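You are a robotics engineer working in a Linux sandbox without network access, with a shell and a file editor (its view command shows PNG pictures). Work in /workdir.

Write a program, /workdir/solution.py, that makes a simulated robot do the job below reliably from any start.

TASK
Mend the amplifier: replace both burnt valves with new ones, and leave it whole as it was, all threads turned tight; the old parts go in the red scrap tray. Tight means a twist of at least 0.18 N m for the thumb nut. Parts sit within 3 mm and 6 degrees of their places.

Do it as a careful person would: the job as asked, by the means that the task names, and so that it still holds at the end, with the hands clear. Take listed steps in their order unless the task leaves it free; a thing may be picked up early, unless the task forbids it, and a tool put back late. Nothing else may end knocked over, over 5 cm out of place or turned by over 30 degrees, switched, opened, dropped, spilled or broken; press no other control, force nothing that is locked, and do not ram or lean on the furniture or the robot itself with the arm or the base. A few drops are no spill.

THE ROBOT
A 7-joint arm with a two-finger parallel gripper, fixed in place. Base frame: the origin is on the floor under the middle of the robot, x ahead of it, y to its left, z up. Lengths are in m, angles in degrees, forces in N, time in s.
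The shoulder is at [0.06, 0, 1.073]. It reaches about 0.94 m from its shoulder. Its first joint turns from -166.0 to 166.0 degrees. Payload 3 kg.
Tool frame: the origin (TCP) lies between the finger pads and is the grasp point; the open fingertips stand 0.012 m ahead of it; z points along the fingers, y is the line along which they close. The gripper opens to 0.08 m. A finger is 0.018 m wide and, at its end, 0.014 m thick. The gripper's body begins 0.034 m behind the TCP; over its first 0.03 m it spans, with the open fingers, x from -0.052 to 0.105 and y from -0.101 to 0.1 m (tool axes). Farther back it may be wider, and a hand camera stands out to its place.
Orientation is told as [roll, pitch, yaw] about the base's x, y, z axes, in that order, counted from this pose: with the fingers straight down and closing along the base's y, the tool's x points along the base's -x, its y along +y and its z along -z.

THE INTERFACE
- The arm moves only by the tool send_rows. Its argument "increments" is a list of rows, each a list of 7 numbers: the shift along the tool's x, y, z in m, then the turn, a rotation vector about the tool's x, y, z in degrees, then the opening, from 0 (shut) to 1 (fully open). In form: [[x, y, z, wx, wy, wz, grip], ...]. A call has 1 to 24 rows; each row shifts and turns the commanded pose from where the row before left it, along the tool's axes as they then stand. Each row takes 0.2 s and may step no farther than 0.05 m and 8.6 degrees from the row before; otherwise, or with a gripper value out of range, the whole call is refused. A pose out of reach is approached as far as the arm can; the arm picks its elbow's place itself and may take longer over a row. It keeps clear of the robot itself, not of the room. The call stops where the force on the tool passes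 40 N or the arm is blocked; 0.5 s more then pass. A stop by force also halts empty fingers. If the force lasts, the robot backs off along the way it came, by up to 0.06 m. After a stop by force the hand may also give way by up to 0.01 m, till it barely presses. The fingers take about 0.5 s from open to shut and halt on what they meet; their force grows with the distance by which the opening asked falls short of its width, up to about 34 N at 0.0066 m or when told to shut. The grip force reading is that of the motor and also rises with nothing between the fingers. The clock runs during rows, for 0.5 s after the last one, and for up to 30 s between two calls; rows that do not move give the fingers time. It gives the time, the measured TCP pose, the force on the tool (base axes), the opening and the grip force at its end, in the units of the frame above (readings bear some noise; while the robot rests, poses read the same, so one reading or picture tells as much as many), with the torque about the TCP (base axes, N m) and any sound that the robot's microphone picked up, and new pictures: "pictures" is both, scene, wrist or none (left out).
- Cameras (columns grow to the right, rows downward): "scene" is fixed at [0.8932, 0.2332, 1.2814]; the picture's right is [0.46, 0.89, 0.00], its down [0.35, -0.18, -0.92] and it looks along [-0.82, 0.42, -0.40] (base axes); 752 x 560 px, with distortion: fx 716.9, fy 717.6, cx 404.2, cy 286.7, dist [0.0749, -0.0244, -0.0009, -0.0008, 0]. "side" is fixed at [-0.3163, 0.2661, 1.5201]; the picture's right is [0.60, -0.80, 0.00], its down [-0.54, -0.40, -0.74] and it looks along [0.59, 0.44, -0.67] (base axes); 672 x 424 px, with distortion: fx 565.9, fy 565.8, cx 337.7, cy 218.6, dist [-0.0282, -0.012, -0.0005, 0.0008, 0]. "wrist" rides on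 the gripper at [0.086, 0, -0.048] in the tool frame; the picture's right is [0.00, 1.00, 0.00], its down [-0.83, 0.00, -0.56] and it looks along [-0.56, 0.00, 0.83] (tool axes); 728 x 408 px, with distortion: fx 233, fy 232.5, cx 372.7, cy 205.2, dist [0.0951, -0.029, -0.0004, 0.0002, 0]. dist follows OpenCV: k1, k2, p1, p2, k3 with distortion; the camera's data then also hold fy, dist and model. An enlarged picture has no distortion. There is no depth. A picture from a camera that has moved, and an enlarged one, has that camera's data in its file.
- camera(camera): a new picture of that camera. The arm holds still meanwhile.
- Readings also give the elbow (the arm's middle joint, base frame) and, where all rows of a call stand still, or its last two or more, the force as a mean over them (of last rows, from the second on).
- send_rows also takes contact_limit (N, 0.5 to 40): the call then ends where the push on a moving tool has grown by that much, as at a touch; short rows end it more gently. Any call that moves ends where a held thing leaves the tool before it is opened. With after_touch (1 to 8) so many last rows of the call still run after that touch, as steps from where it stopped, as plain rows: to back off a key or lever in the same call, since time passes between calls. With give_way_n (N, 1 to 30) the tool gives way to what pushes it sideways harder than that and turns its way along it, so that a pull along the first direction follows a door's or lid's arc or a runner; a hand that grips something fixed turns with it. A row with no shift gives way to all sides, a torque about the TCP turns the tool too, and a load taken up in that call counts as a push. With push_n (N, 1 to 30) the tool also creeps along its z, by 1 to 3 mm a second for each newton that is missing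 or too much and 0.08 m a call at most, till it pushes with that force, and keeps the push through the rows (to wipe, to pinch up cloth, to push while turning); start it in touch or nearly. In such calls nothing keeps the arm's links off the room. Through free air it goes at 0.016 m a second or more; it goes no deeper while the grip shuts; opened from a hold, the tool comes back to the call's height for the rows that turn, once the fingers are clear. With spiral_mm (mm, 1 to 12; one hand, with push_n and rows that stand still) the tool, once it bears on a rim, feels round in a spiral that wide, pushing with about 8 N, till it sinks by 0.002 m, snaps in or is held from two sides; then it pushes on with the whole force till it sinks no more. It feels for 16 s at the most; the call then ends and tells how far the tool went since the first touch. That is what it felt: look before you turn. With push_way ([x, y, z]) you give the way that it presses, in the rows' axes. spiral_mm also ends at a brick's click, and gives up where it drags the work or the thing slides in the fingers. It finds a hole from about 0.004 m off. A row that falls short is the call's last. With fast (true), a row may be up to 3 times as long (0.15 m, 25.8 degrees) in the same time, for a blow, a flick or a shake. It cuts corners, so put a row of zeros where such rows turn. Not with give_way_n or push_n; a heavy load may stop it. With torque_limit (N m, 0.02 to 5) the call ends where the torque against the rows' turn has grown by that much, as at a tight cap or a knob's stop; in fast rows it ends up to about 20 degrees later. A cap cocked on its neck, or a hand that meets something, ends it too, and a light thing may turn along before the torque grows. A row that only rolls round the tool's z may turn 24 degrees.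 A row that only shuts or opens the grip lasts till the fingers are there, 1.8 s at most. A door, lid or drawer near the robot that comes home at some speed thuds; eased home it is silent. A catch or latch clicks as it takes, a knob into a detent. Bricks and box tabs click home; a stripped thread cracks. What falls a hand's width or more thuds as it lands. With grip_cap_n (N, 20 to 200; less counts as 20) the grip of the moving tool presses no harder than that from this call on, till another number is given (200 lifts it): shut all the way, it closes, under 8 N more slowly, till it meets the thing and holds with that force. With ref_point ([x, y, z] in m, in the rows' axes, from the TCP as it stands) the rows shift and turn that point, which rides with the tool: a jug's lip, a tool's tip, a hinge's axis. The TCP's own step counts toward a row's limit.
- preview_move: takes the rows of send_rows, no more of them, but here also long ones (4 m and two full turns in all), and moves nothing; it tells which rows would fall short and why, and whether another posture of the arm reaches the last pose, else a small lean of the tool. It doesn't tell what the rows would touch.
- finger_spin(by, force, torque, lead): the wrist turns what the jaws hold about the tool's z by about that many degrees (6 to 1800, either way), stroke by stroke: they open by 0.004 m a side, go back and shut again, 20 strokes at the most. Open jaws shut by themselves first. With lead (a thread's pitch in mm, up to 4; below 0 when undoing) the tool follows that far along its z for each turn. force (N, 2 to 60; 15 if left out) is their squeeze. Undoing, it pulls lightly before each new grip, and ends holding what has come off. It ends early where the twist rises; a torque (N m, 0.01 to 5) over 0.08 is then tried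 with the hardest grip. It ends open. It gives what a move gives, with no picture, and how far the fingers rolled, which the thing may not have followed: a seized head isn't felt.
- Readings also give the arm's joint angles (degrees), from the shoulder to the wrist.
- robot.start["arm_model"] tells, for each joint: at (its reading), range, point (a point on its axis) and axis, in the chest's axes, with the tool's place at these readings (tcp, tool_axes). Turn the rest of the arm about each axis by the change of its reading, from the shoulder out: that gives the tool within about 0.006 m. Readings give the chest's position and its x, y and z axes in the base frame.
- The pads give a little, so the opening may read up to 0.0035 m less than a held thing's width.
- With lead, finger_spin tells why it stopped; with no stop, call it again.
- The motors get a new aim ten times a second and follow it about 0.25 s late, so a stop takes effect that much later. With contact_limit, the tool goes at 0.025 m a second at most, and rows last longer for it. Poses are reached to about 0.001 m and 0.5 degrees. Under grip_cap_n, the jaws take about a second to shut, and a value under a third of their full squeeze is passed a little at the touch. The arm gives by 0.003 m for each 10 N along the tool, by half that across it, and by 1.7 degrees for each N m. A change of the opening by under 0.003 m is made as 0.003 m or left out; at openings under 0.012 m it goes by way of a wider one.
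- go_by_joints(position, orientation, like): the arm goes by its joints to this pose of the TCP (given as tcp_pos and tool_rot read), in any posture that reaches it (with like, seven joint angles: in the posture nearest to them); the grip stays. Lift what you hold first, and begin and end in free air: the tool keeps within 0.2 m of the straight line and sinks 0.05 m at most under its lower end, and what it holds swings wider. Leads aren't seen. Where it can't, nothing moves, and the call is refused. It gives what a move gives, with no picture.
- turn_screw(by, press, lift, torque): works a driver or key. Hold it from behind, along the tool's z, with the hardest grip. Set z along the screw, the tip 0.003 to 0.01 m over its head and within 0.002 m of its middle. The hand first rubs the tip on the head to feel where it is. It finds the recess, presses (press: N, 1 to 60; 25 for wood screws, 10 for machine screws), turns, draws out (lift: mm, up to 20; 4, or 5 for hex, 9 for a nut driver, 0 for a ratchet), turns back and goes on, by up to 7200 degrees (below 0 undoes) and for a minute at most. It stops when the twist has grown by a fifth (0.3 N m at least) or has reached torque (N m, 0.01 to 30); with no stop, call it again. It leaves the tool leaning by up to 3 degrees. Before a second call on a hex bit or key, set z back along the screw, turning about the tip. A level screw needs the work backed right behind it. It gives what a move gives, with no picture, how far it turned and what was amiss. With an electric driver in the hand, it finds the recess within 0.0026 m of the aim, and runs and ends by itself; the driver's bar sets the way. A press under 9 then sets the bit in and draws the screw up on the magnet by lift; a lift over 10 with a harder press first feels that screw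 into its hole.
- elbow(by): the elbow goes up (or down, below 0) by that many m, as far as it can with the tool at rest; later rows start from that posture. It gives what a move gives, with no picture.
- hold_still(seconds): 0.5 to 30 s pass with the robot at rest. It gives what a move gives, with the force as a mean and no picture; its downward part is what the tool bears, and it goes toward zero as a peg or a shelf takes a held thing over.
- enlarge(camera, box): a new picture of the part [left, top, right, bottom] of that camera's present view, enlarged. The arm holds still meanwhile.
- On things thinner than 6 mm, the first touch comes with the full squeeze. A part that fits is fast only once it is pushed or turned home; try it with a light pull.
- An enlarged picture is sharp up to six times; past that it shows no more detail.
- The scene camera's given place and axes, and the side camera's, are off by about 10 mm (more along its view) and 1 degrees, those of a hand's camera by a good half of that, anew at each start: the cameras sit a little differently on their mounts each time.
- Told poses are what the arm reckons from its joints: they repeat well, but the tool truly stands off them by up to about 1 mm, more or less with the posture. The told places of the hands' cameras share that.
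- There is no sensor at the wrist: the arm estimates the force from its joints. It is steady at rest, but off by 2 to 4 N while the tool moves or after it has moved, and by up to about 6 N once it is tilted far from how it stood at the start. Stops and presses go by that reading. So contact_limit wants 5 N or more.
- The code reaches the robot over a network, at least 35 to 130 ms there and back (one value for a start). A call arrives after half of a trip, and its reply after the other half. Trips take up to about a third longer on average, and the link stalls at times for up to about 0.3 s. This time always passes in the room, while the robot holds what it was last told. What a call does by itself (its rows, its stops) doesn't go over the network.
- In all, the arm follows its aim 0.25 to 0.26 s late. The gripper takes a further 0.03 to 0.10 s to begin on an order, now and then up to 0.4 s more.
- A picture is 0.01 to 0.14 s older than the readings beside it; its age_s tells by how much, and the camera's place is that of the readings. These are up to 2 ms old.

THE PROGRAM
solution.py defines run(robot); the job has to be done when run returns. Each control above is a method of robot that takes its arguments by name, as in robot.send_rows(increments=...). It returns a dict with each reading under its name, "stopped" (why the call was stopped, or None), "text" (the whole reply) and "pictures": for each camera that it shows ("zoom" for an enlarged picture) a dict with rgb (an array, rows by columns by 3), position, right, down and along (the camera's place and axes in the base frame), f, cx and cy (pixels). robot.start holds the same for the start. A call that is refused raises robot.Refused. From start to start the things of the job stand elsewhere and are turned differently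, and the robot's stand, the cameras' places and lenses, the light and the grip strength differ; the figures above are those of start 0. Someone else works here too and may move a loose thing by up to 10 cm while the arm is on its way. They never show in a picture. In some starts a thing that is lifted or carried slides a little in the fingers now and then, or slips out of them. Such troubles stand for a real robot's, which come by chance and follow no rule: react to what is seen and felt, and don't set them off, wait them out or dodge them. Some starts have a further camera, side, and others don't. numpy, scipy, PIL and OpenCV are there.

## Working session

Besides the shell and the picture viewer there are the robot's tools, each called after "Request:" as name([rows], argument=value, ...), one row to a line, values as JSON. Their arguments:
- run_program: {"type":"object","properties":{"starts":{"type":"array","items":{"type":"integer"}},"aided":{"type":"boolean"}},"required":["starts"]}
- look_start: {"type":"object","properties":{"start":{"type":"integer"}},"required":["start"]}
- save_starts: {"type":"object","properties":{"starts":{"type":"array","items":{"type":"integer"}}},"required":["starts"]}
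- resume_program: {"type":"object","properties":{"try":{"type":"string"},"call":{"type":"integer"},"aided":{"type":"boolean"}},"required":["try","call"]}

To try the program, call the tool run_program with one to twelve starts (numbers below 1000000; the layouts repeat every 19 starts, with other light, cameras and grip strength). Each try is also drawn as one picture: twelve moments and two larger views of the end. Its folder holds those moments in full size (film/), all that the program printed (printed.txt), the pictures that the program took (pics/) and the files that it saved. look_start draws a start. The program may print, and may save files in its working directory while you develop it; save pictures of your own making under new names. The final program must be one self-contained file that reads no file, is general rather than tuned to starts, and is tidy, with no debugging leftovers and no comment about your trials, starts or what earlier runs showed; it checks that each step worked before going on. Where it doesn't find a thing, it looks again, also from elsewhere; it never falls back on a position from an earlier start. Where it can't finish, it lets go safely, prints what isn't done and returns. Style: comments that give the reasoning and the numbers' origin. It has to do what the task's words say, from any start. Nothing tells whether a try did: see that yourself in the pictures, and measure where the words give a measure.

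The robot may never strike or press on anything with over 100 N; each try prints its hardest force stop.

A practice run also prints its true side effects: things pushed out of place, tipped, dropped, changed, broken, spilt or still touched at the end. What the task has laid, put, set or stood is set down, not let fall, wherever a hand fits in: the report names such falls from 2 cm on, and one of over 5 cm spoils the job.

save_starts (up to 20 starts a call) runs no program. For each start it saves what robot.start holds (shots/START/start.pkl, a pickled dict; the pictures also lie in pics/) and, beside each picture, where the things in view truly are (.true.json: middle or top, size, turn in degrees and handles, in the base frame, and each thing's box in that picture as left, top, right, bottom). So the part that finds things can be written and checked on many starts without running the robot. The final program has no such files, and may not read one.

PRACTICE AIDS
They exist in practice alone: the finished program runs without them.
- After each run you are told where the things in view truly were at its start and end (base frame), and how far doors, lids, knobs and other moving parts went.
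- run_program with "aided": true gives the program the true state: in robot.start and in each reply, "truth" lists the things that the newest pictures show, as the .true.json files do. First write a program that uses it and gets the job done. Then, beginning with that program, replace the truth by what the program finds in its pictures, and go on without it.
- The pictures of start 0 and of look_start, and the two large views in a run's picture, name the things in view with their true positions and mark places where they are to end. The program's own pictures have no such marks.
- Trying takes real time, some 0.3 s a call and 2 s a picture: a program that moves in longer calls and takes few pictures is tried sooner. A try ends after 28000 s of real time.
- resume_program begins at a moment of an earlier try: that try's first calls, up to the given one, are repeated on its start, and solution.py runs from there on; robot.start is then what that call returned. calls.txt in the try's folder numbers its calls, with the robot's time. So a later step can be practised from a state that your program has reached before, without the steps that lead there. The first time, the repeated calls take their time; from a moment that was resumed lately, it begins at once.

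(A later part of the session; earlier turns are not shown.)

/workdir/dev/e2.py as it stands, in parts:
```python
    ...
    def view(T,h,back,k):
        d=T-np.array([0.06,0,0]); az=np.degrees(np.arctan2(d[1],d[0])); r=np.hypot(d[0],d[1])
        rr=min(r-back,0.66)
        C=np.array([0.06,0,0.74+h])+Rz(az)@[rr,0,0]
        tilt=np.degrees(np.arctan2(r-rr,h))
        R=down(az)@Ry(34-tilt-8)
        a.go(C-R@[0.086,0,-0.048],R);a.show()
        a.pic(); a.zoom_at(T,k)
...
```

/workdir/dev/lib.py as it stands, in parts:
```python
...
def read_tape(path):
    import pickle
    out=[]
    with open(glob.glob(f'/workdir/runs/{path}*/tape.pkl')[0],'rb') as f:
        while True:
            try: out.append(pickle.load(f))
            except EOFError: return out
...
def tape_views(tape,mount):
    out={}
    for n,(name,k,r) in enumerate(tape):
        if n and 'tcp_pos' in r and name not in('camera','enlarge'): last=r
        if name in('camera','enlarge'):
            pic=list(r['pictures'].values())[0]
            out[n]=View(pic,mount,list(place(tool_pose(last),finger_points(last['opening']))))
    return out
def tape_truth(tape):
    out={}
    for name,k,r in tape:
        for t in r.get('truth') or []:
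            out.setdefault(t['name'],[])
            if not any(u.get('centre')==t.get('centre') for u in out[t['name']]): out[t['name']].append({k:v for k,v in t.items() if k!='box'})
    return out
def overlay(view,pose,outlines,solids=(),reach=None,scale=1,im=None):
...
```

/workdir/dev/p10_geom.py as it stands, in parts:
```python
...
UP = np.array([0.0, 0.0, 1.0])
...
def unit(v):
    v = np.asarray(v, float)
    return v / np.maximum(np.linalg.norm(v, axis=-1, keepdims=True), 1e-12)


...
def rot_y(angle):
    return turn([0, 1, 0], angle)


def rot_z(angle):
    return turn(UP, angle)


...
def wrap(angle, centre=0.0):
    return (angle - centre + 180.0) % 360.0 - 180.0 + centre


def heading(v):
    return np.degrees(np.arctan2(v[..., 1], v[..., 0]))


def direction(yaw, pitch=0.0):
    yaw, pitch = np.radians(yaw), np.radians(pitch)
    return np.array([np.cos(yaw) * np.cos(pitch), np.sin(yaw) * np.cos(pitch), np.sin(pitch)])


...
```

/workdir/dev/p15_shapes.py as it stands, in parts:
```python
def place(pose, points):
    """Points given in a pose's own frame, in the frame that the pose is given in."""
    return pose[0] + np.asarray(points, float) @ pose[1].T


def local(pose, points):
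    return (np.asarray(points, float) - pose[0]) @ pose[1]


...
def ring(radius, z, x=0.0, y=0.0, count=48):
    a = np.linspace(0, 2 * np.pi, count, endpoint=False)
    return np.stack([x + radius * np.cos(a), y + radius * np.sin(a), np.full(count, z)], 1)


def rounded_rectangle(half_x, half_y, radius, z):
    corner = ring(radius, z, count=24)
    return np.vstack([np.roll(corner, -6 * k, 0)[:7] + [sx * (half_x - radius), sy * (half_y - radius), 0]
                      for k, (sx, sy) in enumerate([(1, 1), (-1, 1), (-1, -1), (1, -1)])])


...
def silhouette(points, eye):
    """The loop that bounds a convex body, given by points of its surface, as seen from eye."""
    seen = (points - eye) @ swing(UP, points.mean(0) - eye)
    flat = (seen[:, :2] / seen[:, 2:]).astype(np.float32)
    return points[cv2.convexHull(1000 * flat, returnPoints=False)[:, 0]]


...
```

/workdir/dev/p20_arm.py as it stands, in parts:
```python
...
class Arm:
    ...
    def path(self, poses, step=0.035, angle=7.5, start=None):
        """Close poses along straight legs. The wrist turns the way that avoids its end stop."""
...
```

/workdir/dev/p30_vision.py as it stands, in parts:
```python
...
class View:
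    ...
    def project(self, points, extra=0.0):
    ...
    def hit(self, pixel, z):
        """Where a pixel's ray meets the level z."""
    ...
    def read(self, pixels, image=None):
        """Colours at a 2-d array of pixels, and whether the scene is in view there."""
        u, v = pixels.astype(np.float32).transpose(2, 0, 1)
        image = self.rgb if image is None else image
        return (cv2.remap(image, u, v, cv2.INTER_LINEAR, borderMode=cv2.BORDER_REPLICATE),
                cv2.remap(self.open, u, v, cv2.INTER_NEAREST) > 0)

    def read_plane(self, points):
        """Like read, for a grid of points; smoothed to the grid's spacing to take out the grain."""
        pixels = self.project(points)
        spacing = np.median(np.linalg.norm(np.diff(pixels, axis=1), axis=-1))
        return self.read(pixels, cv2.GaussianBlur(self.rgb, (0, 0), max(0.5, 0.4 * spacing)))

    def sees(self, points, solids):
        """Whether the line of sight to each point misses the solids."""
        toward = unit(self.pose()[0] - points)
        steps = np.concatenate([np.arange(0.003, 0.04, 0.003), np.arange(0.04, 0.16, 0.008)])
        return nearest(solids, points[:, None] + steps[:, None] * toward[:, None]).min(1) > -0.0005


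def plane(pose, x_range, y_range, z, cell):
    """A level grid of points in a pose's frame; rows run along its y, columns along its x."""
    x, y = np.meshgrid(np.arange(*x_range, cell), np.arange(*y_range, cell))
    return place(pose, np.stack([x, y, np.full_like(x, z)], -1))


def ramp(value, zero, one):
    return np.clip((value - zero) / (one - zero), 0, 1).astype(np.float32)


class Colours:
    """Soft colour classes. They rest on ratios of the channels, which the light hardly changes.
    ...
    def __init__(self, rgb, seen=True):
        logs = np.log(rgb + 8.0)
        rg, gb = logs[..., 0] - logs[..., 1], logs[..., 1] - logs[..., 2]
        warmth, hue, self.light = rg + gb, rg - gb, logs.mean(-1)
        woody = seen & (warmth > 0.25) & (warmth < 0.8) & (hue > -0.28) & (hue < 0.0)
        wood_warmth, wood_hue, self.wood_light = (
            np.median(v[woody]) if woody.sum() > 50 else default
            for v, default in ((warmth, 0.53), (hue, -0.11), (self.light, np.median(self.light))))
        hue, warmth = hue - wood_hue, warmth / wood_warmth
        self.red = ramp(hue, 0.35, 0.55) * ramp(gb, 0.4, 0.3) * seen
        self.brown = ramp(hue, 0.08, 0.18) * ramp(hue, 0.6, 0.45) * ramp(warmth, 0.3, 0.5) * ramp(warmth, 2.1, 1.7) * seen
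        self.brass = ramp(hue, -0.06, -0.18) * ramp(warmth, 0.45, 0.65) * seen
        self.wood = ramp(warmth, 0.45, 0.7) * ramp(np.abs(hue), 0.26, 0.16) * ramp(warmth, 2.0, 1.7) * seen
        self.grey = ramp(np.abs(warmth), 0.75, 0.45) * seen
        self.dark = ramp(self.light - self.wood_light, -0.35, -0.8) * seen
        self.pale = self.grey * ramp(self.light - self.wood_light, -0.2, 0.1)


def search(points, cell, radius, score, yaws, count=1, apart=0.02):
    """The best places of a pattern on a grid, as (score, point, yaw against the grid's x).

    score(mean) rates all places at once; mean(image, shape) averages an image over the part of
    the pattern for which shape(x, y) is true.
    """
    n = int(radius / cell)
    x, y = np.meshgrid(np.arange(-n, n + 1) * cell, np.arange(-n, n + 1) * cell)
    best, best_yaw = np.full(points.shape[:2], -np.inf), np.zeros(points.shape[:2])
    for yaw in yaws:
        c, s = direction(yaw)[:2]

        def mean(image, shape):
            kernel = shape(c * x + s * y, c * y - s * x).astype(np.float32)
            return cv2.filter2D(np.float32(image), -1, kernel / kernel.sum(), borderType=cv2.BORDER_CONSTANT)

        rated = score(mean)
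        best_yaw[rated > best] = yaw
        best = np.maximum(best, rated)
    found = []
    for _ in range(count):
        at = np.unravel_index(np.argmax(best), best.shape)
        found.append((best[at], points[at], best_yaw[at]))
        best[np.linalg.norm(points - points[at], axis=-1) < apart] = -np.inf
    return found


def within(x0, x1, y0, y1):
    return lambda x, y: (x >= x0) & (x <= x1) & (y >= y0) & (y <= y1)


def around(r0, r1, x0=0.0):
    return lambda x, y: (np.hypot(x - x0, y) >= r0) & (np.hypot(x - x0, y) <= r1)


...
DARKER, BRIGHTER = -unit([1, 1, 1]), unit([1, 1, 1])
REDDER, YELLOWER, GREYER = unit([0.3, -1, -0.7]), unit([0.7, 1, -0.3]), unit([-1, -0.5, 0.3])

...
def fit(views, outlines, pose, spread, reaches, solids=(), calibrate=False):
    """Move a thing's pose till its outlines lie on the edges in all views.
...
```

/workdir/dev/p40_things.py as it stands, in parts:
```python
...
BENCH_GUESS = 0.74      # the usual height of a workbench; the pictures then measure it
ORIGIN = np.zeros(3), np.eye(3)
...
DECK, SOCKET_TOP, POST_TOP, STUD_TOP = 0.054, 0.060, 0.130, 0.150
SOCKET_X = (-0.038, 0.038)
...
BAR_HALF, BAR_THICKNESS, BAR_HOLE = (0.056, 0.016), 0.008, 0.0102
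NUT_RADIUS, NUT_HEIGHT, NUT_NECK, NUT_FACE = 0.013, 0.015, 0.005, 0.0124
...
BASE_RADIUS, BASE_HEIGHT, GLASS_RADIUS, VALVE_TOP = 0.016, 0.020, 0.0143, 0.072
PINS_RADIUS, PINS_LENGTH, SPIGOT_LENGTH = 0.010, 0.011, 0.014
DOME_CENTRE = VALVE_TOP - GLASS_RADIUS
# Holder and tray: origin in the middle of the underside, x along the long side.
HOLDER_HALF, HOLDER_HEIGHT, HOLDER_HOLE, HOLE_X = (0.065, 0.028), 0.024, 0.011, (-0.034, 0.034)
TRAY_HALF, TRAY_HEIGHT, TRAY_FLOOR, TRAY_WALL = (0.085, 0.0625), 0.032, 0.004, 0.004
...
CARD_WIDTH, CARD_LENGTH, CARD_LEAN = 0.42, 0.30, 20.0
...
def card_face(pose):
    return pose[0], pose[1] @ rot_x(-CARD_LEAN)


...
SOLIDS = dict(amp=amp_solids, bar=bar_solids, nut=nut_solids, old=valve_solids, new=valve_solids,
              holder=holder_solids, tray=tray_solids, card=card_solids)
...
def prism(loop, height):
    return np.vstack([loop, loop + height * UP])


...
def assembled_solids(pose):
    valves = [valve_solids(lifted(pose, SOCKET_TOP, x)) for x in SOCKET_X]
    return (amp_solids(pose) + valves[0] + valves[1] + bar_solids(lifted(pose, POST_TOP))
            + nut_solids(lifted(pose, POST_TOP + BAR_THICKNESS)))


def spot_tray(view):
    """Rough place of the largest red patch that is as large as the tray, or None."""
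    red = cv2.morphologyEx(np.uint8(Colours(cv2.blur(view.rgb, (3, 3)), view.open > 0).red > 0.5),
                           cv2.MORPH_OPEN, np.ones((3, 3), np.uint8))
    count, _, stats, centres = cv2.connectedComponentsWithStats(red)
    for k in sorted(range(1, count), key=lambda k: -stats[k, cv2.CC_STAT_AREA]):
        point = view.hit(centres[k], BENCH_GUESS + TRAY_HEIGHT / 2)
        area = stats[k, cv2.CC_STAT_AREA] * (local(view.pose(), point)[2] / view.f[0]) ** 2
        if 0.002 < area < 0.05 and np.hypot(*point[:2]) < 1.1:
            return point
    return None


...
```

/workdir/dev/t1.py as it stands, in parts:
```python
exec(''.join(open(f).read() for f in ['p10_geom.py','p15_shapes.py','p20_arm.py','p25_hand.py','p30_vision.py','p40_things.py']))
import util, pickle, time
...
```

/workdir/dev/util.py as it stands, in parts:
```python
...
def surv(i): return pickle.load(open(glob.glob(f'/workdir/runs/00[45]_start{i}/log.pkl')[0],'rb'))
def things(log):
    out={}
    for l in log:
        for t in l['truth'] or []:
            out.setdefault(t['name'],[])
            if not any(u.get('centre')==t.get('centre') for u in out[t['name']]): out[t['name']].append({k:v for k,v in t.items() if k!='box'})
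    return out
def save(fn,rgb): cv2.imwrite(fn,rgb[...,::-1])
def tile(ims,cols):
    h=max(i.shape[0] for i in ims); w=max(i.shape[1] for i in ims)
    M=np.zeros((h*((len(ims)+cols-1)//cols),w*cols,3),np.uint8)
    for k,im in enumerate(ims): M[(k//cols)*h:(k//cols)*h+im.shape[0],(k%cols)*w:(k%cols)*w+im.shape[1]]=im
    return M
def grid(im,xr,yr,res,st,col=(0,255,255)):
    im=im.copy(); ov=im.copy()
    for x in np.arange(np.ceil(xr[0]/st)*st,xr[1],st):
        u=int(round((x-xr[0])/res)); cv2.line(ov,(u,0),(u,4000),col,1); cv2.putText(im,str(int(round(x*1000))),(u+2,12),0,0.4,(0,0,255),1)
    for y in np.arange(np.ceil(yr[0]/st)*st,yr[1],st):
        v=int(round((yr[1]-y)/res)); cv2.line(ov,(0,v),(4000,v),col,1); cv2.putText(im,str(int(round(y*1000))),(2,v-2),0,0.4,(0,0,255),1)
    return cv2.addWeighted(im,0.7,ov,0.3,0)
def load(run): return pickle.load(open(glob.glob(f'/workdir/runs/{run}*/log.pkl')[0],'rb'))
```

View /workdir/pics/a.png

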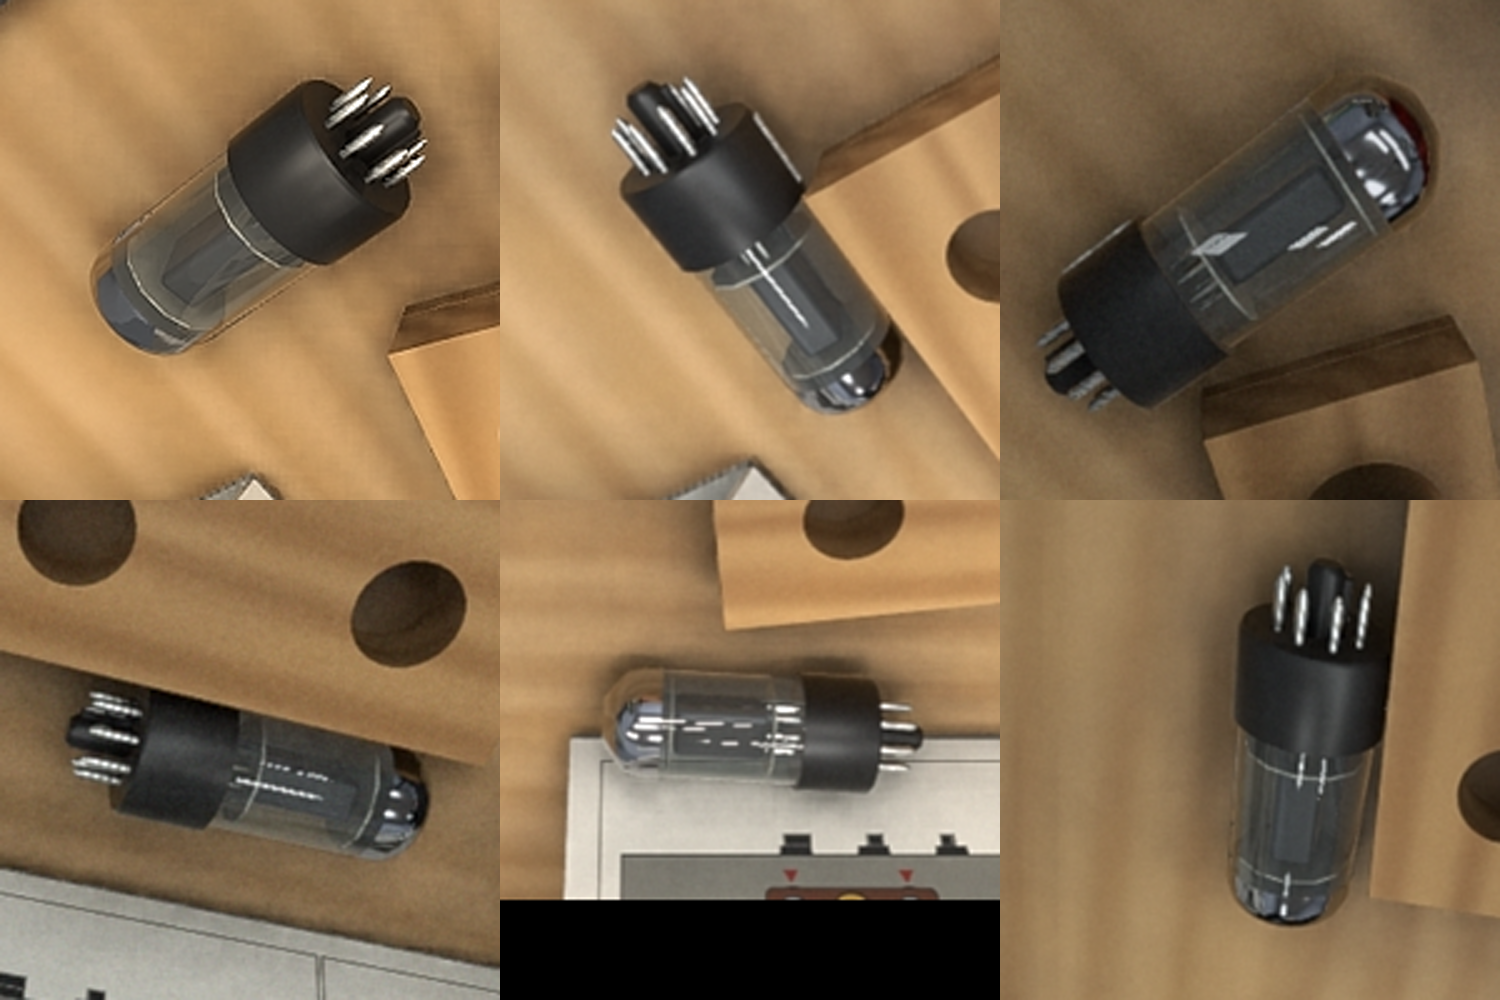

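```bash
cd /workdir/dev; python3 - <<'E'
s=open('p30_vision.py').read()
s=s.replace("""        rated = score(mean)
""","""        rated = score(mean, yaw)
""").replace("score(mean) rates all places at once;","score(mean, yaw) rates all places at once;")
open('p30_vision.py','w').write(s)
s=open('p40_things.py').read()
i=s.index('def spot_tray')
s=s[:i]+'''def valve_outlines(eye):
    """The black base and spigot, and the opaque cap in the dome; the glass itself hardly shows."""
    base = silhouette(prism(ring(BASE_RADIUS, 0.0), BASE_HEIGHT), eye)
    spigot = silhouette(np.vstack([ring(0.004, 0.0), ring(0.004, 0.002 - SPIGOT_LENGTH), ring(0.002, -SPIGOT_LENGTH)]), eye)
    cap = silhouette(np.vstack([ring(CAP_RADIUS * np.cos(a), CAP_CENTRE + CAP_RADIUS * np.sin(a))
                                for a in np.radians(np.arange(-30, 90, 10))]), eye)
    return [(base, DARKER), (spigot, DARKER, lambda p: (p[:, 2] < -PINS_LENGTH) & (eye[2] < 0.04)),
            (cap, None, lambda p: p[:, 2] > CAP_CENTRE)]


def holder_outlines(eye):
    top = rounded_rectangle(*HOLDER_HALF, 0.0005, HOLDER_HEIGHT)
    return [(top, None)] + [(ring(HOLDER_HOLE, HOLDER_HEIGHT, x), DARKER) for x in HOLE_X]


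def tray_outlines(eye):
    return [(silhouette(prism(rounded_rectangle(*TRAY_HALF, 0.012, 0.0), TRAY_HEIGHT), eye), REDDER)]


def card_outlines(eye):
    corners = [[0, 0, 0], [0, 0, CARD_LENGTH], [-CARD_WIDTH, 0, CARD_LENGTH], [-CARD_WIDTH, 0, 0]]
    return [(place(card_face(ORIGIN), corners), BLUER, lambda p: p[:, 2] < 0.05)]


def frame_round(half_x, half_y, gap, width):
    inner = within(-half_x - gap, half_x + gap, -half_y - gap, half_y + gap)
    outer = within(-half_x - gap - width, half_x + gap + width, -half_y - gap - width, half_y + gap + width)
    return lambda x, y: outer(x, y) & ~inner(x, y)


def bar_pattern(colours):
    """A brown strip with a hole at either end."""
    def holes(x, y):
        return np.hypot(np.abs(x) - SOCKET_X[1], y) < 0.007

    def body(x, y):
        return (within(-0.053, 0.053, -0.014, 0.014)(x, y) & (np.hypot(x, y) > 0.018)
                & (np.hypot(np.abs(x) - SOCKET_X[1], y) > 0.011))

    rim = frame_round(*BAR_HALF, 0.006, 0.008)
    return lambda mean, yaw: mean(colours.brown, body) - mean(colours.brown, rim) - mean(colours.brown, holes) / 2


def nut_pattern(colours):
    return lambda mean, yaw: mean(colours.brass, around(0.004, 0.011)) - mean(colours.brass, around(0.018, 0.026))


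def tray_pattern(colours):
    inside, rim = frame_round(*TRAY_HALF, -0.016, 0.014), frame_round(*TRAY_HALF, 0.003, 0.014)
    return lambda mean, yaw: mean(colours.red, inside) - mean(colours.red, rim)


def valve_pattern(colours):
    """A lying valve: a black base and a darkish core, with little of the kind round them."""
    stuff = (1 - colours.wood) * (1 - colours.red) * (1 - colours.pale) * colours.seen
    black = colours.grey * colours.dark
    rim = frame_round(0.040, BASE_RADIUS, 0.005, 0.008)

    def score(mean, yaw):
        body = np.minimum(mean(black, within(0.002, 0.018, -0.012, 0.012)), mean(stuff, within(0.022, 0.064, -0.008, 0.008)))
        return body - mean(stuff, lambda x, y: rim(x - 0.030, y))
    return score


def holder_pattern(colours):
    """Wood on wood: it shows by its straight edges and its two holes, dark or with a valve in them."""
    gy, gx = np.gradient(cv2.GaussianBlur(colours.light, (0, 0), 0.7))
    strength, normal = ramp(np.hypot(gx, gy), 0.015, 0.06) * colours.seen, np.arctan2(gy, gx)
    light = np.clip(colours.light - colours.wood_light, -0.7, 0.3)
    x1, y1 = HOLDER_HALF

    def score(mean, yaw):
        ends = strength * np.cos(2 * (normal - np.radians(yaw)))
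        edges = (mean(ends, lambda x, y: within(x1 - 0.002, x1 + 0.002, -y1, y1)(np.abs(x), y))
                 - 2 * mean(ends, lambda x, y: within(-x1, x1, y1 - 0.002, y1 + 0.002)(x, np.abs(y)))) / 3
        holes = [mean(light, around(0.014, 0.020, x)) - mean(light, around(0, 0.009, x)) for x in HOLE_X]
        return (edges + sum(np.clip(hole, 0, 0.4) for hole in holes)) * mean(colours.wood, within(-x1, x1, -y1, y1))
    return score


def card_pattern(colours):
    """The right end of its foot: white behind, bench in front and beside."""
    white = colours.grey * (1 - colours.dark)
    return lambda mean, yaw: (np.minimum(mean(white, within(-0.06, -0.002, 0.002, 0.012)), mean(white, within(-0.012, -0.002, 0.002, 0.03)))
                              - mean(white, within(-0.06, 0.0, -0.014, -0.002)) - mean(white, within(0.004, 0.024, -0.01, 0.012)))


LYING = rot_y(90.0)     # a valve on its side, dome toward x
# For each kind: pattern, its height over the thing's foot, its radius, the yaws to try, outlines.
LOOKS = dict(bar=(bar_pattern, BAR_THICKNESS, 0.08, range(0, 180, 6), bar_outlines),
             nut=(nut_pattern, NUT_HEIGHT, 0.03, [0], nut_outlines),
             tray=(tray_pattern, TRAY_HEIGHT, 0.135, range(0, 180, 5), tray_outlines),
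             holder=(holder_pattern, HOLDER_HEIGHT, 0.076, range(0, 180, 3), holder_outlines),
             card=(card_pattern, 0.0, 0.065, range(-9, 10, 3), card_outlines),
             new=(valve_pattern, BASE_RADIUS, 0.09, range(0, 360, 8), valve_outlines),
             old=(valve_pattern, BASE_RADIUS, 0.09, range(0, 360, 8), valve_outlines))


def spot(sort, view, ground, half, solids=(), count=1):
    """Likely poses of a kind of thing that rests on the level pose ground, within half of its origin."""
    pattern, height, radius, yaws, _ = LOOKS[sort]
    cell = 0.002 if sort != "tray" else 0.003
    span = (-half - radius, half + radius)
    points = plane(ground, span, span, height, cell)
    rgb, seen = view.read_plane(points)
    if solids:
        coarse = points[::3, ::3]
        visible = view.sees(coarse.reshape(-1, 3) + 0.002 * UP, solids).reshape(coarse.shape[:2])
        seen &= np.kron(visible, np.ones((3, 3), bool))[:len(seen), :len(seen)]
    found = []
    for score, point, yaw in search(points, cell, radius, pattern(Colours(rgb, seen)), yaws, count):
        R = ground[1] @ rot_z(yaw)
        found.append((score, (point, R @ LYING) if sort in ("new", "old") else (point - height * UP, R)))
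    return found


def spot_tray(view):
    """Rough place of the largest red patch that is as large as the tray, or None."""
    red = cv2.morphologyEx(np.uint8(Colours(cv2.blur(view.rgb, (3, 3)), view.open > 0).red > 0.5),
                           cv2.MORPH_OPEN, np.ones((3, 3), np.uint8))
    count, _, stats, centres = cv2.connectedComponentsWithStats(red)
    for k in sorted(range(1, count), key=lambda k: -stats[k, cv2.CC_STAT_AREA]):
        point = view.hit(centres[k], BENCH_GUESS + TRAY_HEIGHT / 2)
        area = stats[k, cv2.CC_STAT_AREA] * (local(view.pose(), point)[2] / view.f[0]) ** 2
        if 0.002 < area < 0.05 and np.hypot(*point[:2]) < 1.1:
            return point
    return None


def spot_amp(view, near, shoulder):
    """Rough pose of the amplifier, from the bar on top of it; its front faces the robot."""
    score, (p, R) = spot("bar", view, (near * [1, 1, 0] + (BENCH_GUESS + POST_TOP) * UP, np.eye(3)), 0.47)[0]
    if score < 0.55:
        return None
    return p - POST_TOP * UP, R if R[:, 1] @ (p - shoulder) > 0 else R @ rot_z(180)
'''
s=s.replace("DOME_CENTRE = VALVE_TOP - GLASS_RADIUS","DOME_CENTRE = VALVE_TOP - GLASS_RADIUS\nCAP_RADIUS, CAP_CENTRE = 0.012, 0.057")
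open('p40_things.py','w').write(s)
s=open('p30_vision.py').read()
s=s.replace("REDDER, YELLOWER, GREYER = unit([0.3, -1, -0.7]), unit([0.7, 1, -0.3]), unit([-1, -0.5, 0.3])","REDDER, YELLOWER, BLUER = unit([0.3, -1, -0.7]), unit([0.7, 1, -0.3]), unit([-0.4, 0.2, 1])")
s=s.replace("        hue, warmth = hue - wood_hue","        self.seen = seen\n        hue, warmth = hue - wood_hue")
open('p30_vision.py','w').write(s)
E
cat >> lib.py <<'E'
import os
def calibrated(run):
    tape=read_tape(run); mount=np.zeros(6); V=list(tape_views(tape,mount).values()); T=tape_truth(tape)
    b=T['retainer bar'][0]; true=(np.array(b['centre'])-0.134*UP,rot_z(b['yaw']))
    fn=f'/tmp/cal_{run}.pkl'
    if os.path.exists(fn): amp,m=pickle.load(open(fn,'rb')); mount+=m
    else:
        amp,share=fit(V[1:7],whole_amp_outlines,true,[0.02,0.02,0.02,0.03,0.03,5],[0.014,0.01,0.006,0.003,0.002,0.0015,0.001],assembled_solids(true),True)
        pickle.dump((amp,mount),open(fn,'wb'))
    return tape,V,T,amp
RUNS=['012_start%d'%i for i in (20,21,22,23,24,26,31,33,37)]+['011_start32']
E
cat > t8.py <<'E'
from lib import *
for run in RUNS:
    tape,V,T,amp=calibrated(run); T=util.things(util.surv(int(run[9:])%19))
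    sol=assembled_solids(amp); g=(place(amp,[0.29,0.0,0]),amp[1]); t=time.time()
    print(run)
    for sort,name in (('tray','scrap tray'),('holder','valve holder'),('card','leaflet'),('new','power valve')):
        c=spot(sort,V[7],g,0.2,sol,4)
        out=[]
        for sc,pose in c:
            if sort=='new': e=min(np.linalg.norm((place(pose,[0,0,0.029])-t_['centre'])[:2]) for t_ in T[name])
            elif sort=='card': e=0
            else: e=np.linalg.norm((pose[0]-T[name][0]['centre'])[:2])
            out.append(f'{sc:.2f}/{e*1000:.0f}')
        print('  ',sort,out,np.round(local(amp,c[0][1][0])[:2],3),round(time.time()-t,1))
E
python3 t8.py
```

```text
012_start20
   tray ['1.00/1', '0.56/20', '0.55/23', '0.47/41'] [ 0.303 -0.119] 0.4
   holder ['1.51/1', '0.69/66', '0.67/20', '0.63/60'] [0.256 0.068] 2.1
   card ['1.00/0', '0.87/0', '0.73/0', '0.73/0'] [0.301 0.145] 2.5
   new ['0.86/11', '0.82/1', '0.71/205', '0.71/207'] [0.364 0.07 ] 3.3
012_start21
   tray ['0.99/2', '0.56/23', '0.55/19', '0.47/44'] [ 0.315 -0.101] 0.4
   holder ['1.45/1', '0.75/62', '0.68/21', '0.60/54'] [0.288 0.056] 2.1
   card ['1.00/0', '0.75/0', '0.74/0', '0.74/0'] [0.321 0.149] 2.5
   new ['0.83/11', '0.80/5', '0.80/339', '0.75/333'] [0.37  0.078] 3.4
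012_start22
   tray ['1.00/4', '0.56/20', '0.55/24', '0.47/42'] [ 0.273 -0.113] 0.4
   holder ['1.55/2', '0.69/24', '0.64/62', '0.58/18'] [0.258 0.06 ] 2.0
   card ['1.00/0', '0.86/0', '0.73/0', '0.73/0'] [0.345 0.143] 2.3
   new ['0.85/8', '0.79/2', '0.66/318', '0.57/11'] [0.344 0.06 ] 3.1
012_start23
   tray ['0.99/0', '0.56/22', '0.55/21', '0.47/43'] [ 0.258 -0.113] 0.4
   holder ['1.46/2', '0.79/66', '0.78/22', '0.73/22'] [0.274 0.054] 2.0
   card ['1.00/0', '0.91/0', '0.88/0', '0.74/0'] [0.271 0.147] 2.3
   new ['0.70/2', '0.50/297', '0.44/6', '0.42/4'] [0.362 0.102] 3.1
012_start24
   tray ['0.70/2', '0.61/23', '0.45/28', '0.42/46'] [ 0.285 -0.122] 0.4
   holder ['1.53/1', '0.81/74', '0.72/21', '0.66/53'] [0.268 0.048] 1.9
   card ['0.97/0', '0.90/0', '0.78/0', '0.78/0'] [0.337 0.147] 2.3
   new ['0.91/8', '0.65/4', '0.52/271', '0.45/3'] [0.254 0.138] 3.1
012_start26
   tray ['0.99/2', '0.56/21', '0.55/21', '0.47/42'] [ 0.282 -0.107] 0.4
   holder ['1.09/7', '0.66/13', '0.59/62', '0.55/27'] [0.248 0.066] 1.9
   card ['1.00/0', '0.89/0', '0.87/0', '0.74/0'] [0.359 0.149] 2.3
   new ['0.97/6', '0.56/6', '0.49/276', '0.47/25'] [0.352 0.076] 3.0
012_start31
   tray ['0.62/1', '0.60/27', '0.42/31', '0.41/52'] [ 0.288 -0.125] 0.4
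   holder ['1.44/1', '0.79/67', '0.71/20', '0.66/20'] [0.276 0.052] 1.9
   card ['1.00/0', '0.99/0', '0.81/0', '0.77/0'] [0.359 0.149] 2.3
   new ['0.74/4', '0.63/184', '0.60/7', '0.58/162'] [0.342 0.004] 3.1
012_start33
   tray ['0.98/1', '0.58/22', '0.56/20', '0.49/30'] [ 0.27  -0.092] 0.4
   holder ['1.58/2', '0.66/67', '0.64/20', '0.63/56'] [0.238 0.062] 2.0
   card ['0.88/0', '0.82/0', '0.73/0', '0.73/0'] [ 0.543 -0.175] 2.4
   new ['0.87/8', '0.73/6', '0.51/8', '0.47/5'] [0.238 0.022] 3.2
012_start37
   tray ['0.95/0', '0.55/21', '0.52/21', '0.48/27'] [ 0.303 -0.101] 0.4
   holder ['1.58/3', '0.90/39', '0.72/24', '0.67/57'] [0.336 0.024] 2.1
   card ['1.00/0', '0.93/0', '0.85/0', '0.77/0'] [0.323 0.159] 2.5
   new ['0.86/212', '0.81/214', '0.79/5', '0.69/5'] [0.388 0.248] 3.4
011_start32
   tray ['0.88/5', '0.48/21', '0.46/22', '0.46/29'] [ 0.267 -0.104] 0.4
   holder ['1.56/3', '0.72/56', '0.65/22', '0.62/61'] [0.236 0.054] 2.2
   card ['1.00/0', '0.90/0', '0.78/0', '0.78/0'] [0.299 0.153] 2.6
   new ['0.89/7', '0.80/4', '0.58/14', '0.47/3'] [0.308 0.098] 3.5
```

```bash
cd /workdir/dev; python3 - <<'E'
s=open('p40_things.py').read()
s=s.replace("""    span = (-half - radius, half + radius)
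    points = plane(ground, span, span, height, cell)
""","""    reach_x, reach_y = np.broadcast_to(half, 2) + radius
    points = plane(ground, (-reach_x, reach_x), (-reach_y, reach_y), height, cell)
""").replace("[:len(seen), :len(seen)]","[:seen.shape[0], :seen.shape[1]]")
open('p40_things.py','w').write(s)
s=open('p30_vision.py').read()
s=s.replace("""    found = []
    for _ in range(count):""","""    best[:n], best[-n:], best[:, :n], best[:, -n:] = [-np.inf] * 4      # the pattern juts out there
    found = []
    for _ in range(count):""")
open('p30_vision.py','w').write(s)
E
cat > t8.py <<'E'
from lib import *
FLAT=[0.01,0.01,0.0007,0.05,0.05,5]
ims=[]
for run in RUNS:
    tape,V,T,amp=calibrated(run); T=util.things(util.surv(int(run[9:])%19))
    b=T['retainer bar'][0]; true=(np.array(b['centre'])-0.134*UP,rot_z(b['yaw']))
    sol=assembled_solids(amp); g=(place(amp,[0.29,0.0,0]),amp[1]); t=time.time()
    print(run); views=V[7:11]; res=[]
    for sort,name in (('tray','scrap tray'),('holder','valve holder'),('card','leaflet'),('new','power valve')):
        c=spot(sort,V[7],g if sort!='card' else (place(amp,[0.29,0.16,0]),amp[1]),0.2 if sort!='card' else (0.2,0.05),sol,5 if sort=='new' else 1)
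        for sc,pose in c:
            pose,share=fit(views,LOOKS[sort][4],pose,FLAT if sort!='new' else [0.01,0.01,0.003,5,5,10],[0.008,0.005,0.003,0.0015,0.001],sol)
            mid=place(pose,[0,0,0.029]) if sort=='new' else pose[0]+UP*{'tray':0.016,'holder':0.012,'card':0}[sort]
            t_=min(T[name],key=lambda t_:np.linalg.norm(mid-t_['centre']))
            print('  ',sort,f'{sc:.2f} {share:.2f}',np.round(1000*(local(amp,mid)-local(true,t_['centre'])),1),round(wrap(2*(heading(pose[1][:,0])-t_['yaw']))/2,1) if sort!='new' else (round(90+np.degrees(np.arcsin(-pose[1][2,2])),1),t_['tilt']))
            if share>0.5 or sort!='new':
                res.append((sort,pose))
                if sort!='new': sol=sol+SOLIDS[sort](pose)
    im=None
    for sort,pose in res: im=overlay(V[8],pose,LOOKS[sort][4],(),im=im)
    ims.append(im)
util.save('/workdir/pics/a.png',util.tile(ims[:6],2))
E
python3 t8.py
```

```text
012_start20
   tray 1.00 0.88 [ 0.4 -1.5  0. ] -0.1
   holder 1.51 0.97 [ 0.9 -0.9 -0.1] 0.4
   card 1.00 0.94 [ 210.   -79.4 -141.5] -0.1
   new 0.86 0.51 [0.7 3.3 0.8] (np.float64(90.8), 92)
   new 0.83 0.58 [ 1.4 -1.2  2. ] (np.float64(86.1), 92)
   new 0.51 0.38 [ 0.5 -7.2  0.6] (np.float64(91.0), 92)
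   new 0.49 0.28 [ -0.4 -17.7  -0.5] (np.float64(91.1), 92)
   new 0.40 0.36 [-0.3  1.2  0.4] (np.float64(93.1), 92)
012_start21
   tray 0.99 0.80 [ 0.7 -0.4 -0.2] 0.4
   holder 1.45 0.98 [-0.1 -0.6 -0.1] 0.5
   card 1.00 0.95 [ 210.1  -73.8 -141.3] 0.5
   new 0.83 0.52 [0.2 2.6 1.1] (np.float64(89.8), 92)
   new 0.80 0.59 [ 0.3 -1.  -0.7] (np.float64(93.2), 92)
   new 0.67 0.36 [-2.4 -6.4  2.1] (np.float64(90.6), 92)
   new 0.56 0.27 [ -1.4 -21.   -0.4] (np.float64(89.6), 92)
   new 0.54 0.33 [ 95.8 -36.4   1.9] (np.float64(90.2), 92)
012_start22
   tray 1.00 0.85 [-0.7 -1.2 -0.1] 0.4
   holder 1.55 0.98 [-0.7 -1.3 -0.2] 0.0
   card 1.00 0.93 [ 208.6  -80.5 -141.6] -0.2
   new 0.86 0.49 [ 0.9  3.7 -0.7] (np.float64(90.1), 92)
   new 0.80 0.42 [-0.3  2.4  1.2] (np.float64(90.4), 92)
   new 0.58 0.32 [-5.4 -6.4  0.5] (np.float64(91.1), 92)
   new 0.54 0.26 [ -4.7 -20.3   0.5] (np.float64(88.7), 92)
   new 0.47 0.37 [-2.7  5.4  0.6] (np.float64(91.4), 92)
012_start23
   tray 0.99 0.84 [-0.6  0.7  0.3] 0.2
   holder 1.46 0.97 [-0.3  0.9  0.1] -0.1
   card 1.00 0.86 [ 210.9  -72.5 -141.4] 0.1
   new 0.71 0.54 [-1.1 -0.2  1.2] (np.float64(88.1), 92)
   new 0.44 0.33 [ 1.9 -6.  -0.7] (np.float64(90.6), 92)
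   new 0.43 0.37 [ 2.3 -0.6  1.5] (np.float64(91.4), 92)
   new 0.38 0.14 [18.8 -1.5 -0. ] (np.float64(91.9), 92)
   new 0.36 0.20 [19.3  4.2 -0.5] (np.float64(90.3), 92)
012_start24
   tray 0.70 0.96 [ 0.3 -0.5  0.6] 0.1
   holder 1.53 0.98 [ 0.1 -0.5 -0.2] -0.4
   card 0.96 0.80 [ 209.7  -76.7 -141.6] -0.4
   new 0.91 0.38 [-5.7 -0.5  1.8] (np.float64(89.9), 92)
   new 0.66 0.63 [-0.5 -0.1  0.2] (np.float64(90.5), 92)
   new 0.47 0.40 [-24.5  23.2   0.8] (np.float64(94.8), 92)
   new 0.46 0.30 [-3.4 -2.4  0.5] (np.float64(92.2), 92)
   new 0.45 0.34 [-3.9  1.4  1. ] (np.float64(92.5), 92)
012_start26
   tray 0.99 0.79 [-0.3  0.  -0.2] -0.2
   holder 1.09 0.51 [-0.6 -1.5  0.1] -2.2
   card 1.00 0.89 [ 210.2  -76.2 -141.7] 0.4
   new 0.97 0.41 [0.9 4.9 0.1] (np.float64(90.9), 92)
   new 0.56 0.32 [ 1.7 -2.   3.2] (np.float64(88.8), 92)
   new 0.49 0.34 [-2.6  6.8 -2.7] (np.float64(95.4), 92)
   new 0.45 0.27 [-2.9 -0.3  2.6] (np.float64(90.0), 92)
   new 0.44 0.27 [ 7.2 29.9  0.6] (np.float64(89.3), 92)
012_start31
   tray 0.62 0.96 [0.8 0.7 0.2] -0.1
   holder 1.44 0.98 [0.2 0.7 0. ] 0.0
   card 1.00 0.94 [ 210.9  -72.6 -140.8] -0.4
   new 0.74 0.61 [1.9 1.1 1.6] (np.float64(86.3), 92)
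   new 0.59 0.68 [-0.4  0.   1.4] (np.float64(87.2), 92)
   new 0.51 0.32 [-10.  -14.2   0.6] (np.float64(88.4), 92)
   new 0.39 0.29 [-8.2  0.8  1. ] (np.float64(89.4), 92)
   new 0.36 0.26 [-14.6 -17.7   1.1] (np.float64(89.2), 92)
012_start33
   tray 0.98 0.88 [ 0.   0.3 -0.1] 0.4
   holder 1.58 1.00 [0.7 0.2 0.2] 0.3
   card 0.74 0.26 [ 202.   -84.6 -142. ] -3.8
   new 0.87 0.42 [0.3 3.8 1.8] (np.float64(91.2), 92)
   new 0.75 0.61 [ 0.7  2.1 -1.4] (np.float64(92.5), 92)
   new 0.51 0.22 [-3.4  8.6  1.4] (np.float64(89.8), 92)
   new 0.50 0.41 [-3.8  1.6 -1.3] (np.float64(93.1), 92)
   new 0.47 0.33 [-33.7  11.6   2.5] (np.float64(89.7), 92)
012_start37
   tray 0.95 0.76 [ 0.5 -0.3 -0.5] -0.1
   holder 1.58 0.99 [-0.3 -0.7 -0.7] -0.6
   card 1.00 1.00 [ 213.4  -68.1 -140.8] -0.0
   new 0.69 0.57 [-0.6 -0.7 -0.3] (np.float64(91.6), 92)
   new 0.35 0.43 [-6.8 26.3  2. ] (np.float64(88.9), 92)
   new 0.35 0.20 [ 0.6 -1.6  2.5] (np.float64(86.0), 92)
   new 0.35 0.37 [ 0.2  0.2 -3.1] (np.float64(93.7), 92)
   new 0.29 0.22 [-22.7   5.5   0.8] (np.float64(90.9), 92)
011_start32
   tray 0.88 0.95 [ 0.3  0.5 -0.2] -0.2
   holder 1.56 0.99 [0.  0.6 0.1] -0.3
   card 1.00 0.92 [ 212.7  -71.5 -141.5] -0.4
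   new 0.90 0.60 [ 2.   1.9 -0. ] (np.float64(95.0), 101)
   new 0.80 0.41 [0.3 3.3 1.7] (np.float64(89.8), 92)
   new 0.58 0.31 [-5.2 -8.1 -5.3] (np.float64(86.3), 101)
   new 0.48 0.29 [3.1 2.4 2.3] (np.float64(88.1), 92)
   new 0.46 0.25 [ 3.5 12.6 -4. ] (np.float64(90.6), 101)
```

View /workdir/pics/a.png

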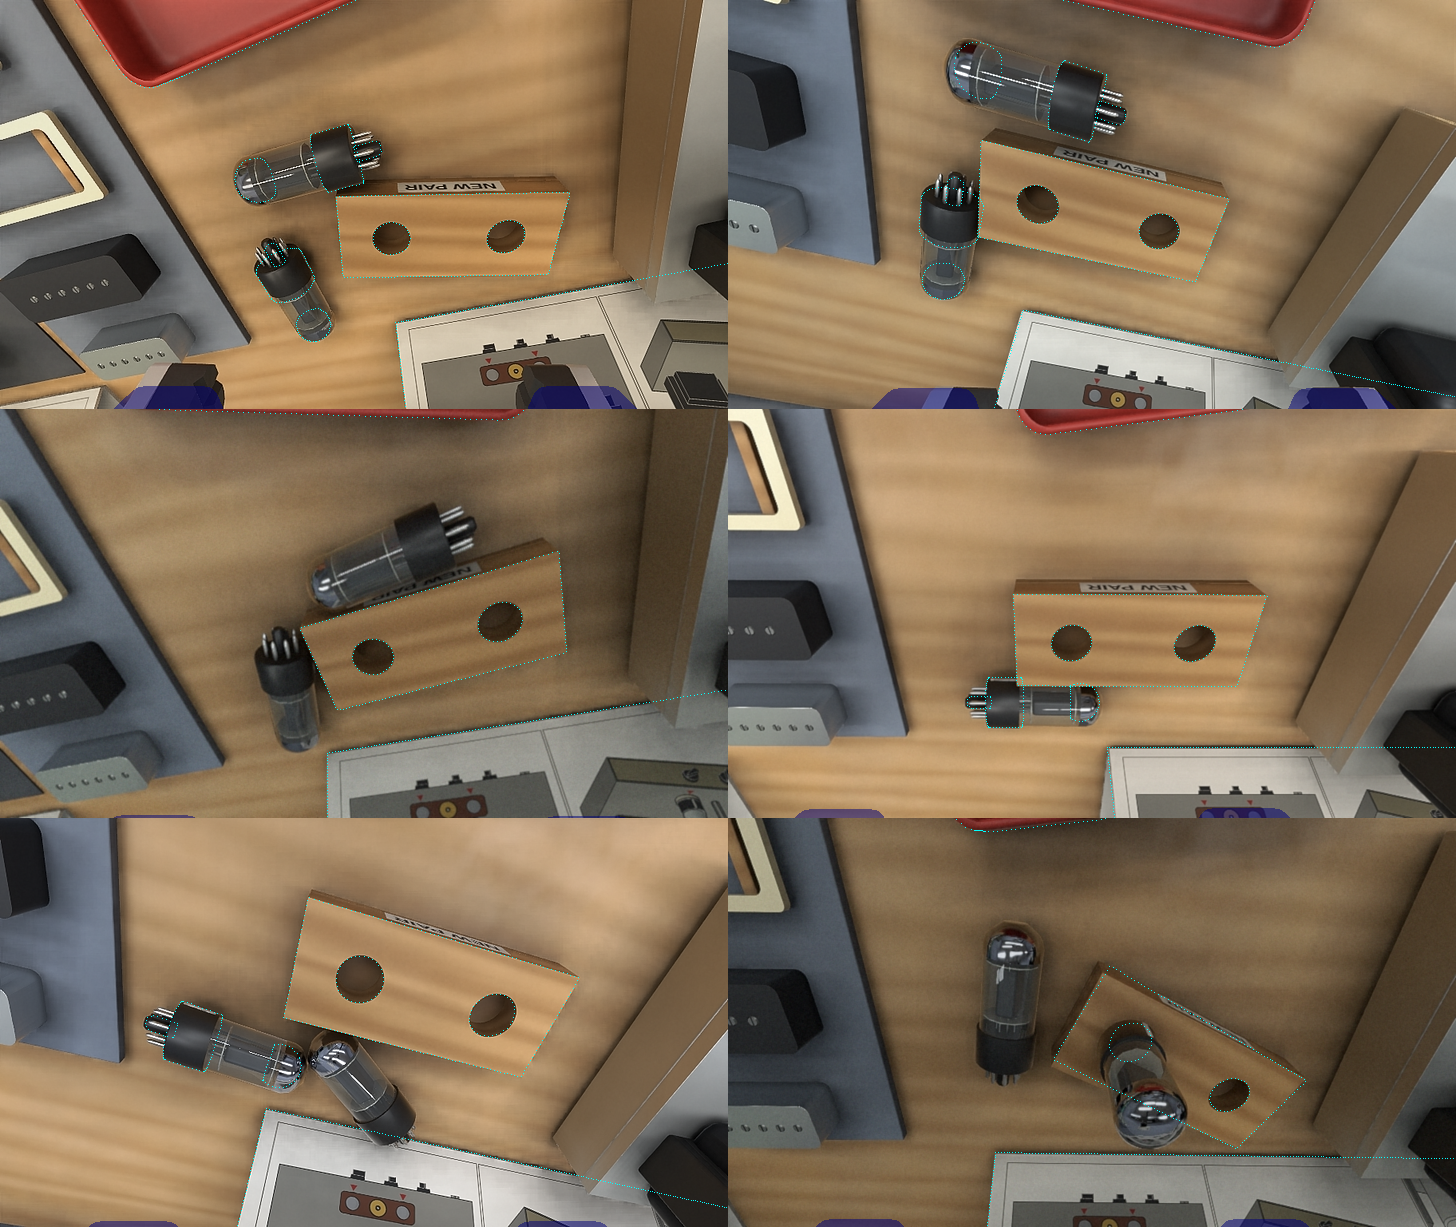

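```bash
cd /workdir/dev; cat > t9.py <<'E'
from lib import *
ims=[]
for run in RUNS[:8]:
    tape,V,T,amp=calibrated(run); T=util.things(util.surv(int(run[9:])%19))
    b=T['retainer bar'][0]; true=(np.array(b['centre'])-0.134*UP,rot_z(b['yaw']))
    sol=assembled_solids(amp); g=(place(amp,[0.29,0.0,0]),amp[1])
    sc,pose=spot('new',V[7],g,0.2,sol,5)[0]
    pose,share=fit(V[7:11],valve_outlines,pose,[0.01,0.01,0.001,1,1,10],[0.008,0.005,0.003],sol)
    t_=min(T['power valve'],key=lambda t_:np.linalg.norm(pose[0]-t_['centre']))
    c=place(amp,local(true,t_['centre'])); ax=direction(heading(pose[1][:,2]),-2)
    v=min(V[8:11],key=lambda v:abs(unit(v.pose()[0]-c)@ax))
    e=unit(v.pose()[0]-c); side=unit(np.cross(e,ax))
    X,Y=np.meshgrid(np.arange(-0.02,0.08,0.00014),np.arange(-0.022,0.022,0.00014))
    im=v.read(v.project(c+(X[...,None]-0.029)*ax+Y[...,None]*side))[0]
    im=np.clip(im*130/np.median(im[...,1]),0,255).astype(np.uint8)
    im=util.grid(im,(-0.02,0.08),(-0.022,0.022),0.00014,0.01); cv2.putText(im,f'{np.degrees(np.arcsin(e@ax)):.0f}',(600,300),0,0.8,(255,255,0),2); ims.append(im)
util.save('/workdir/pics/a.png',util.tile(ims,2))
E
python3 t9.py
```

```text
(no output)
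```

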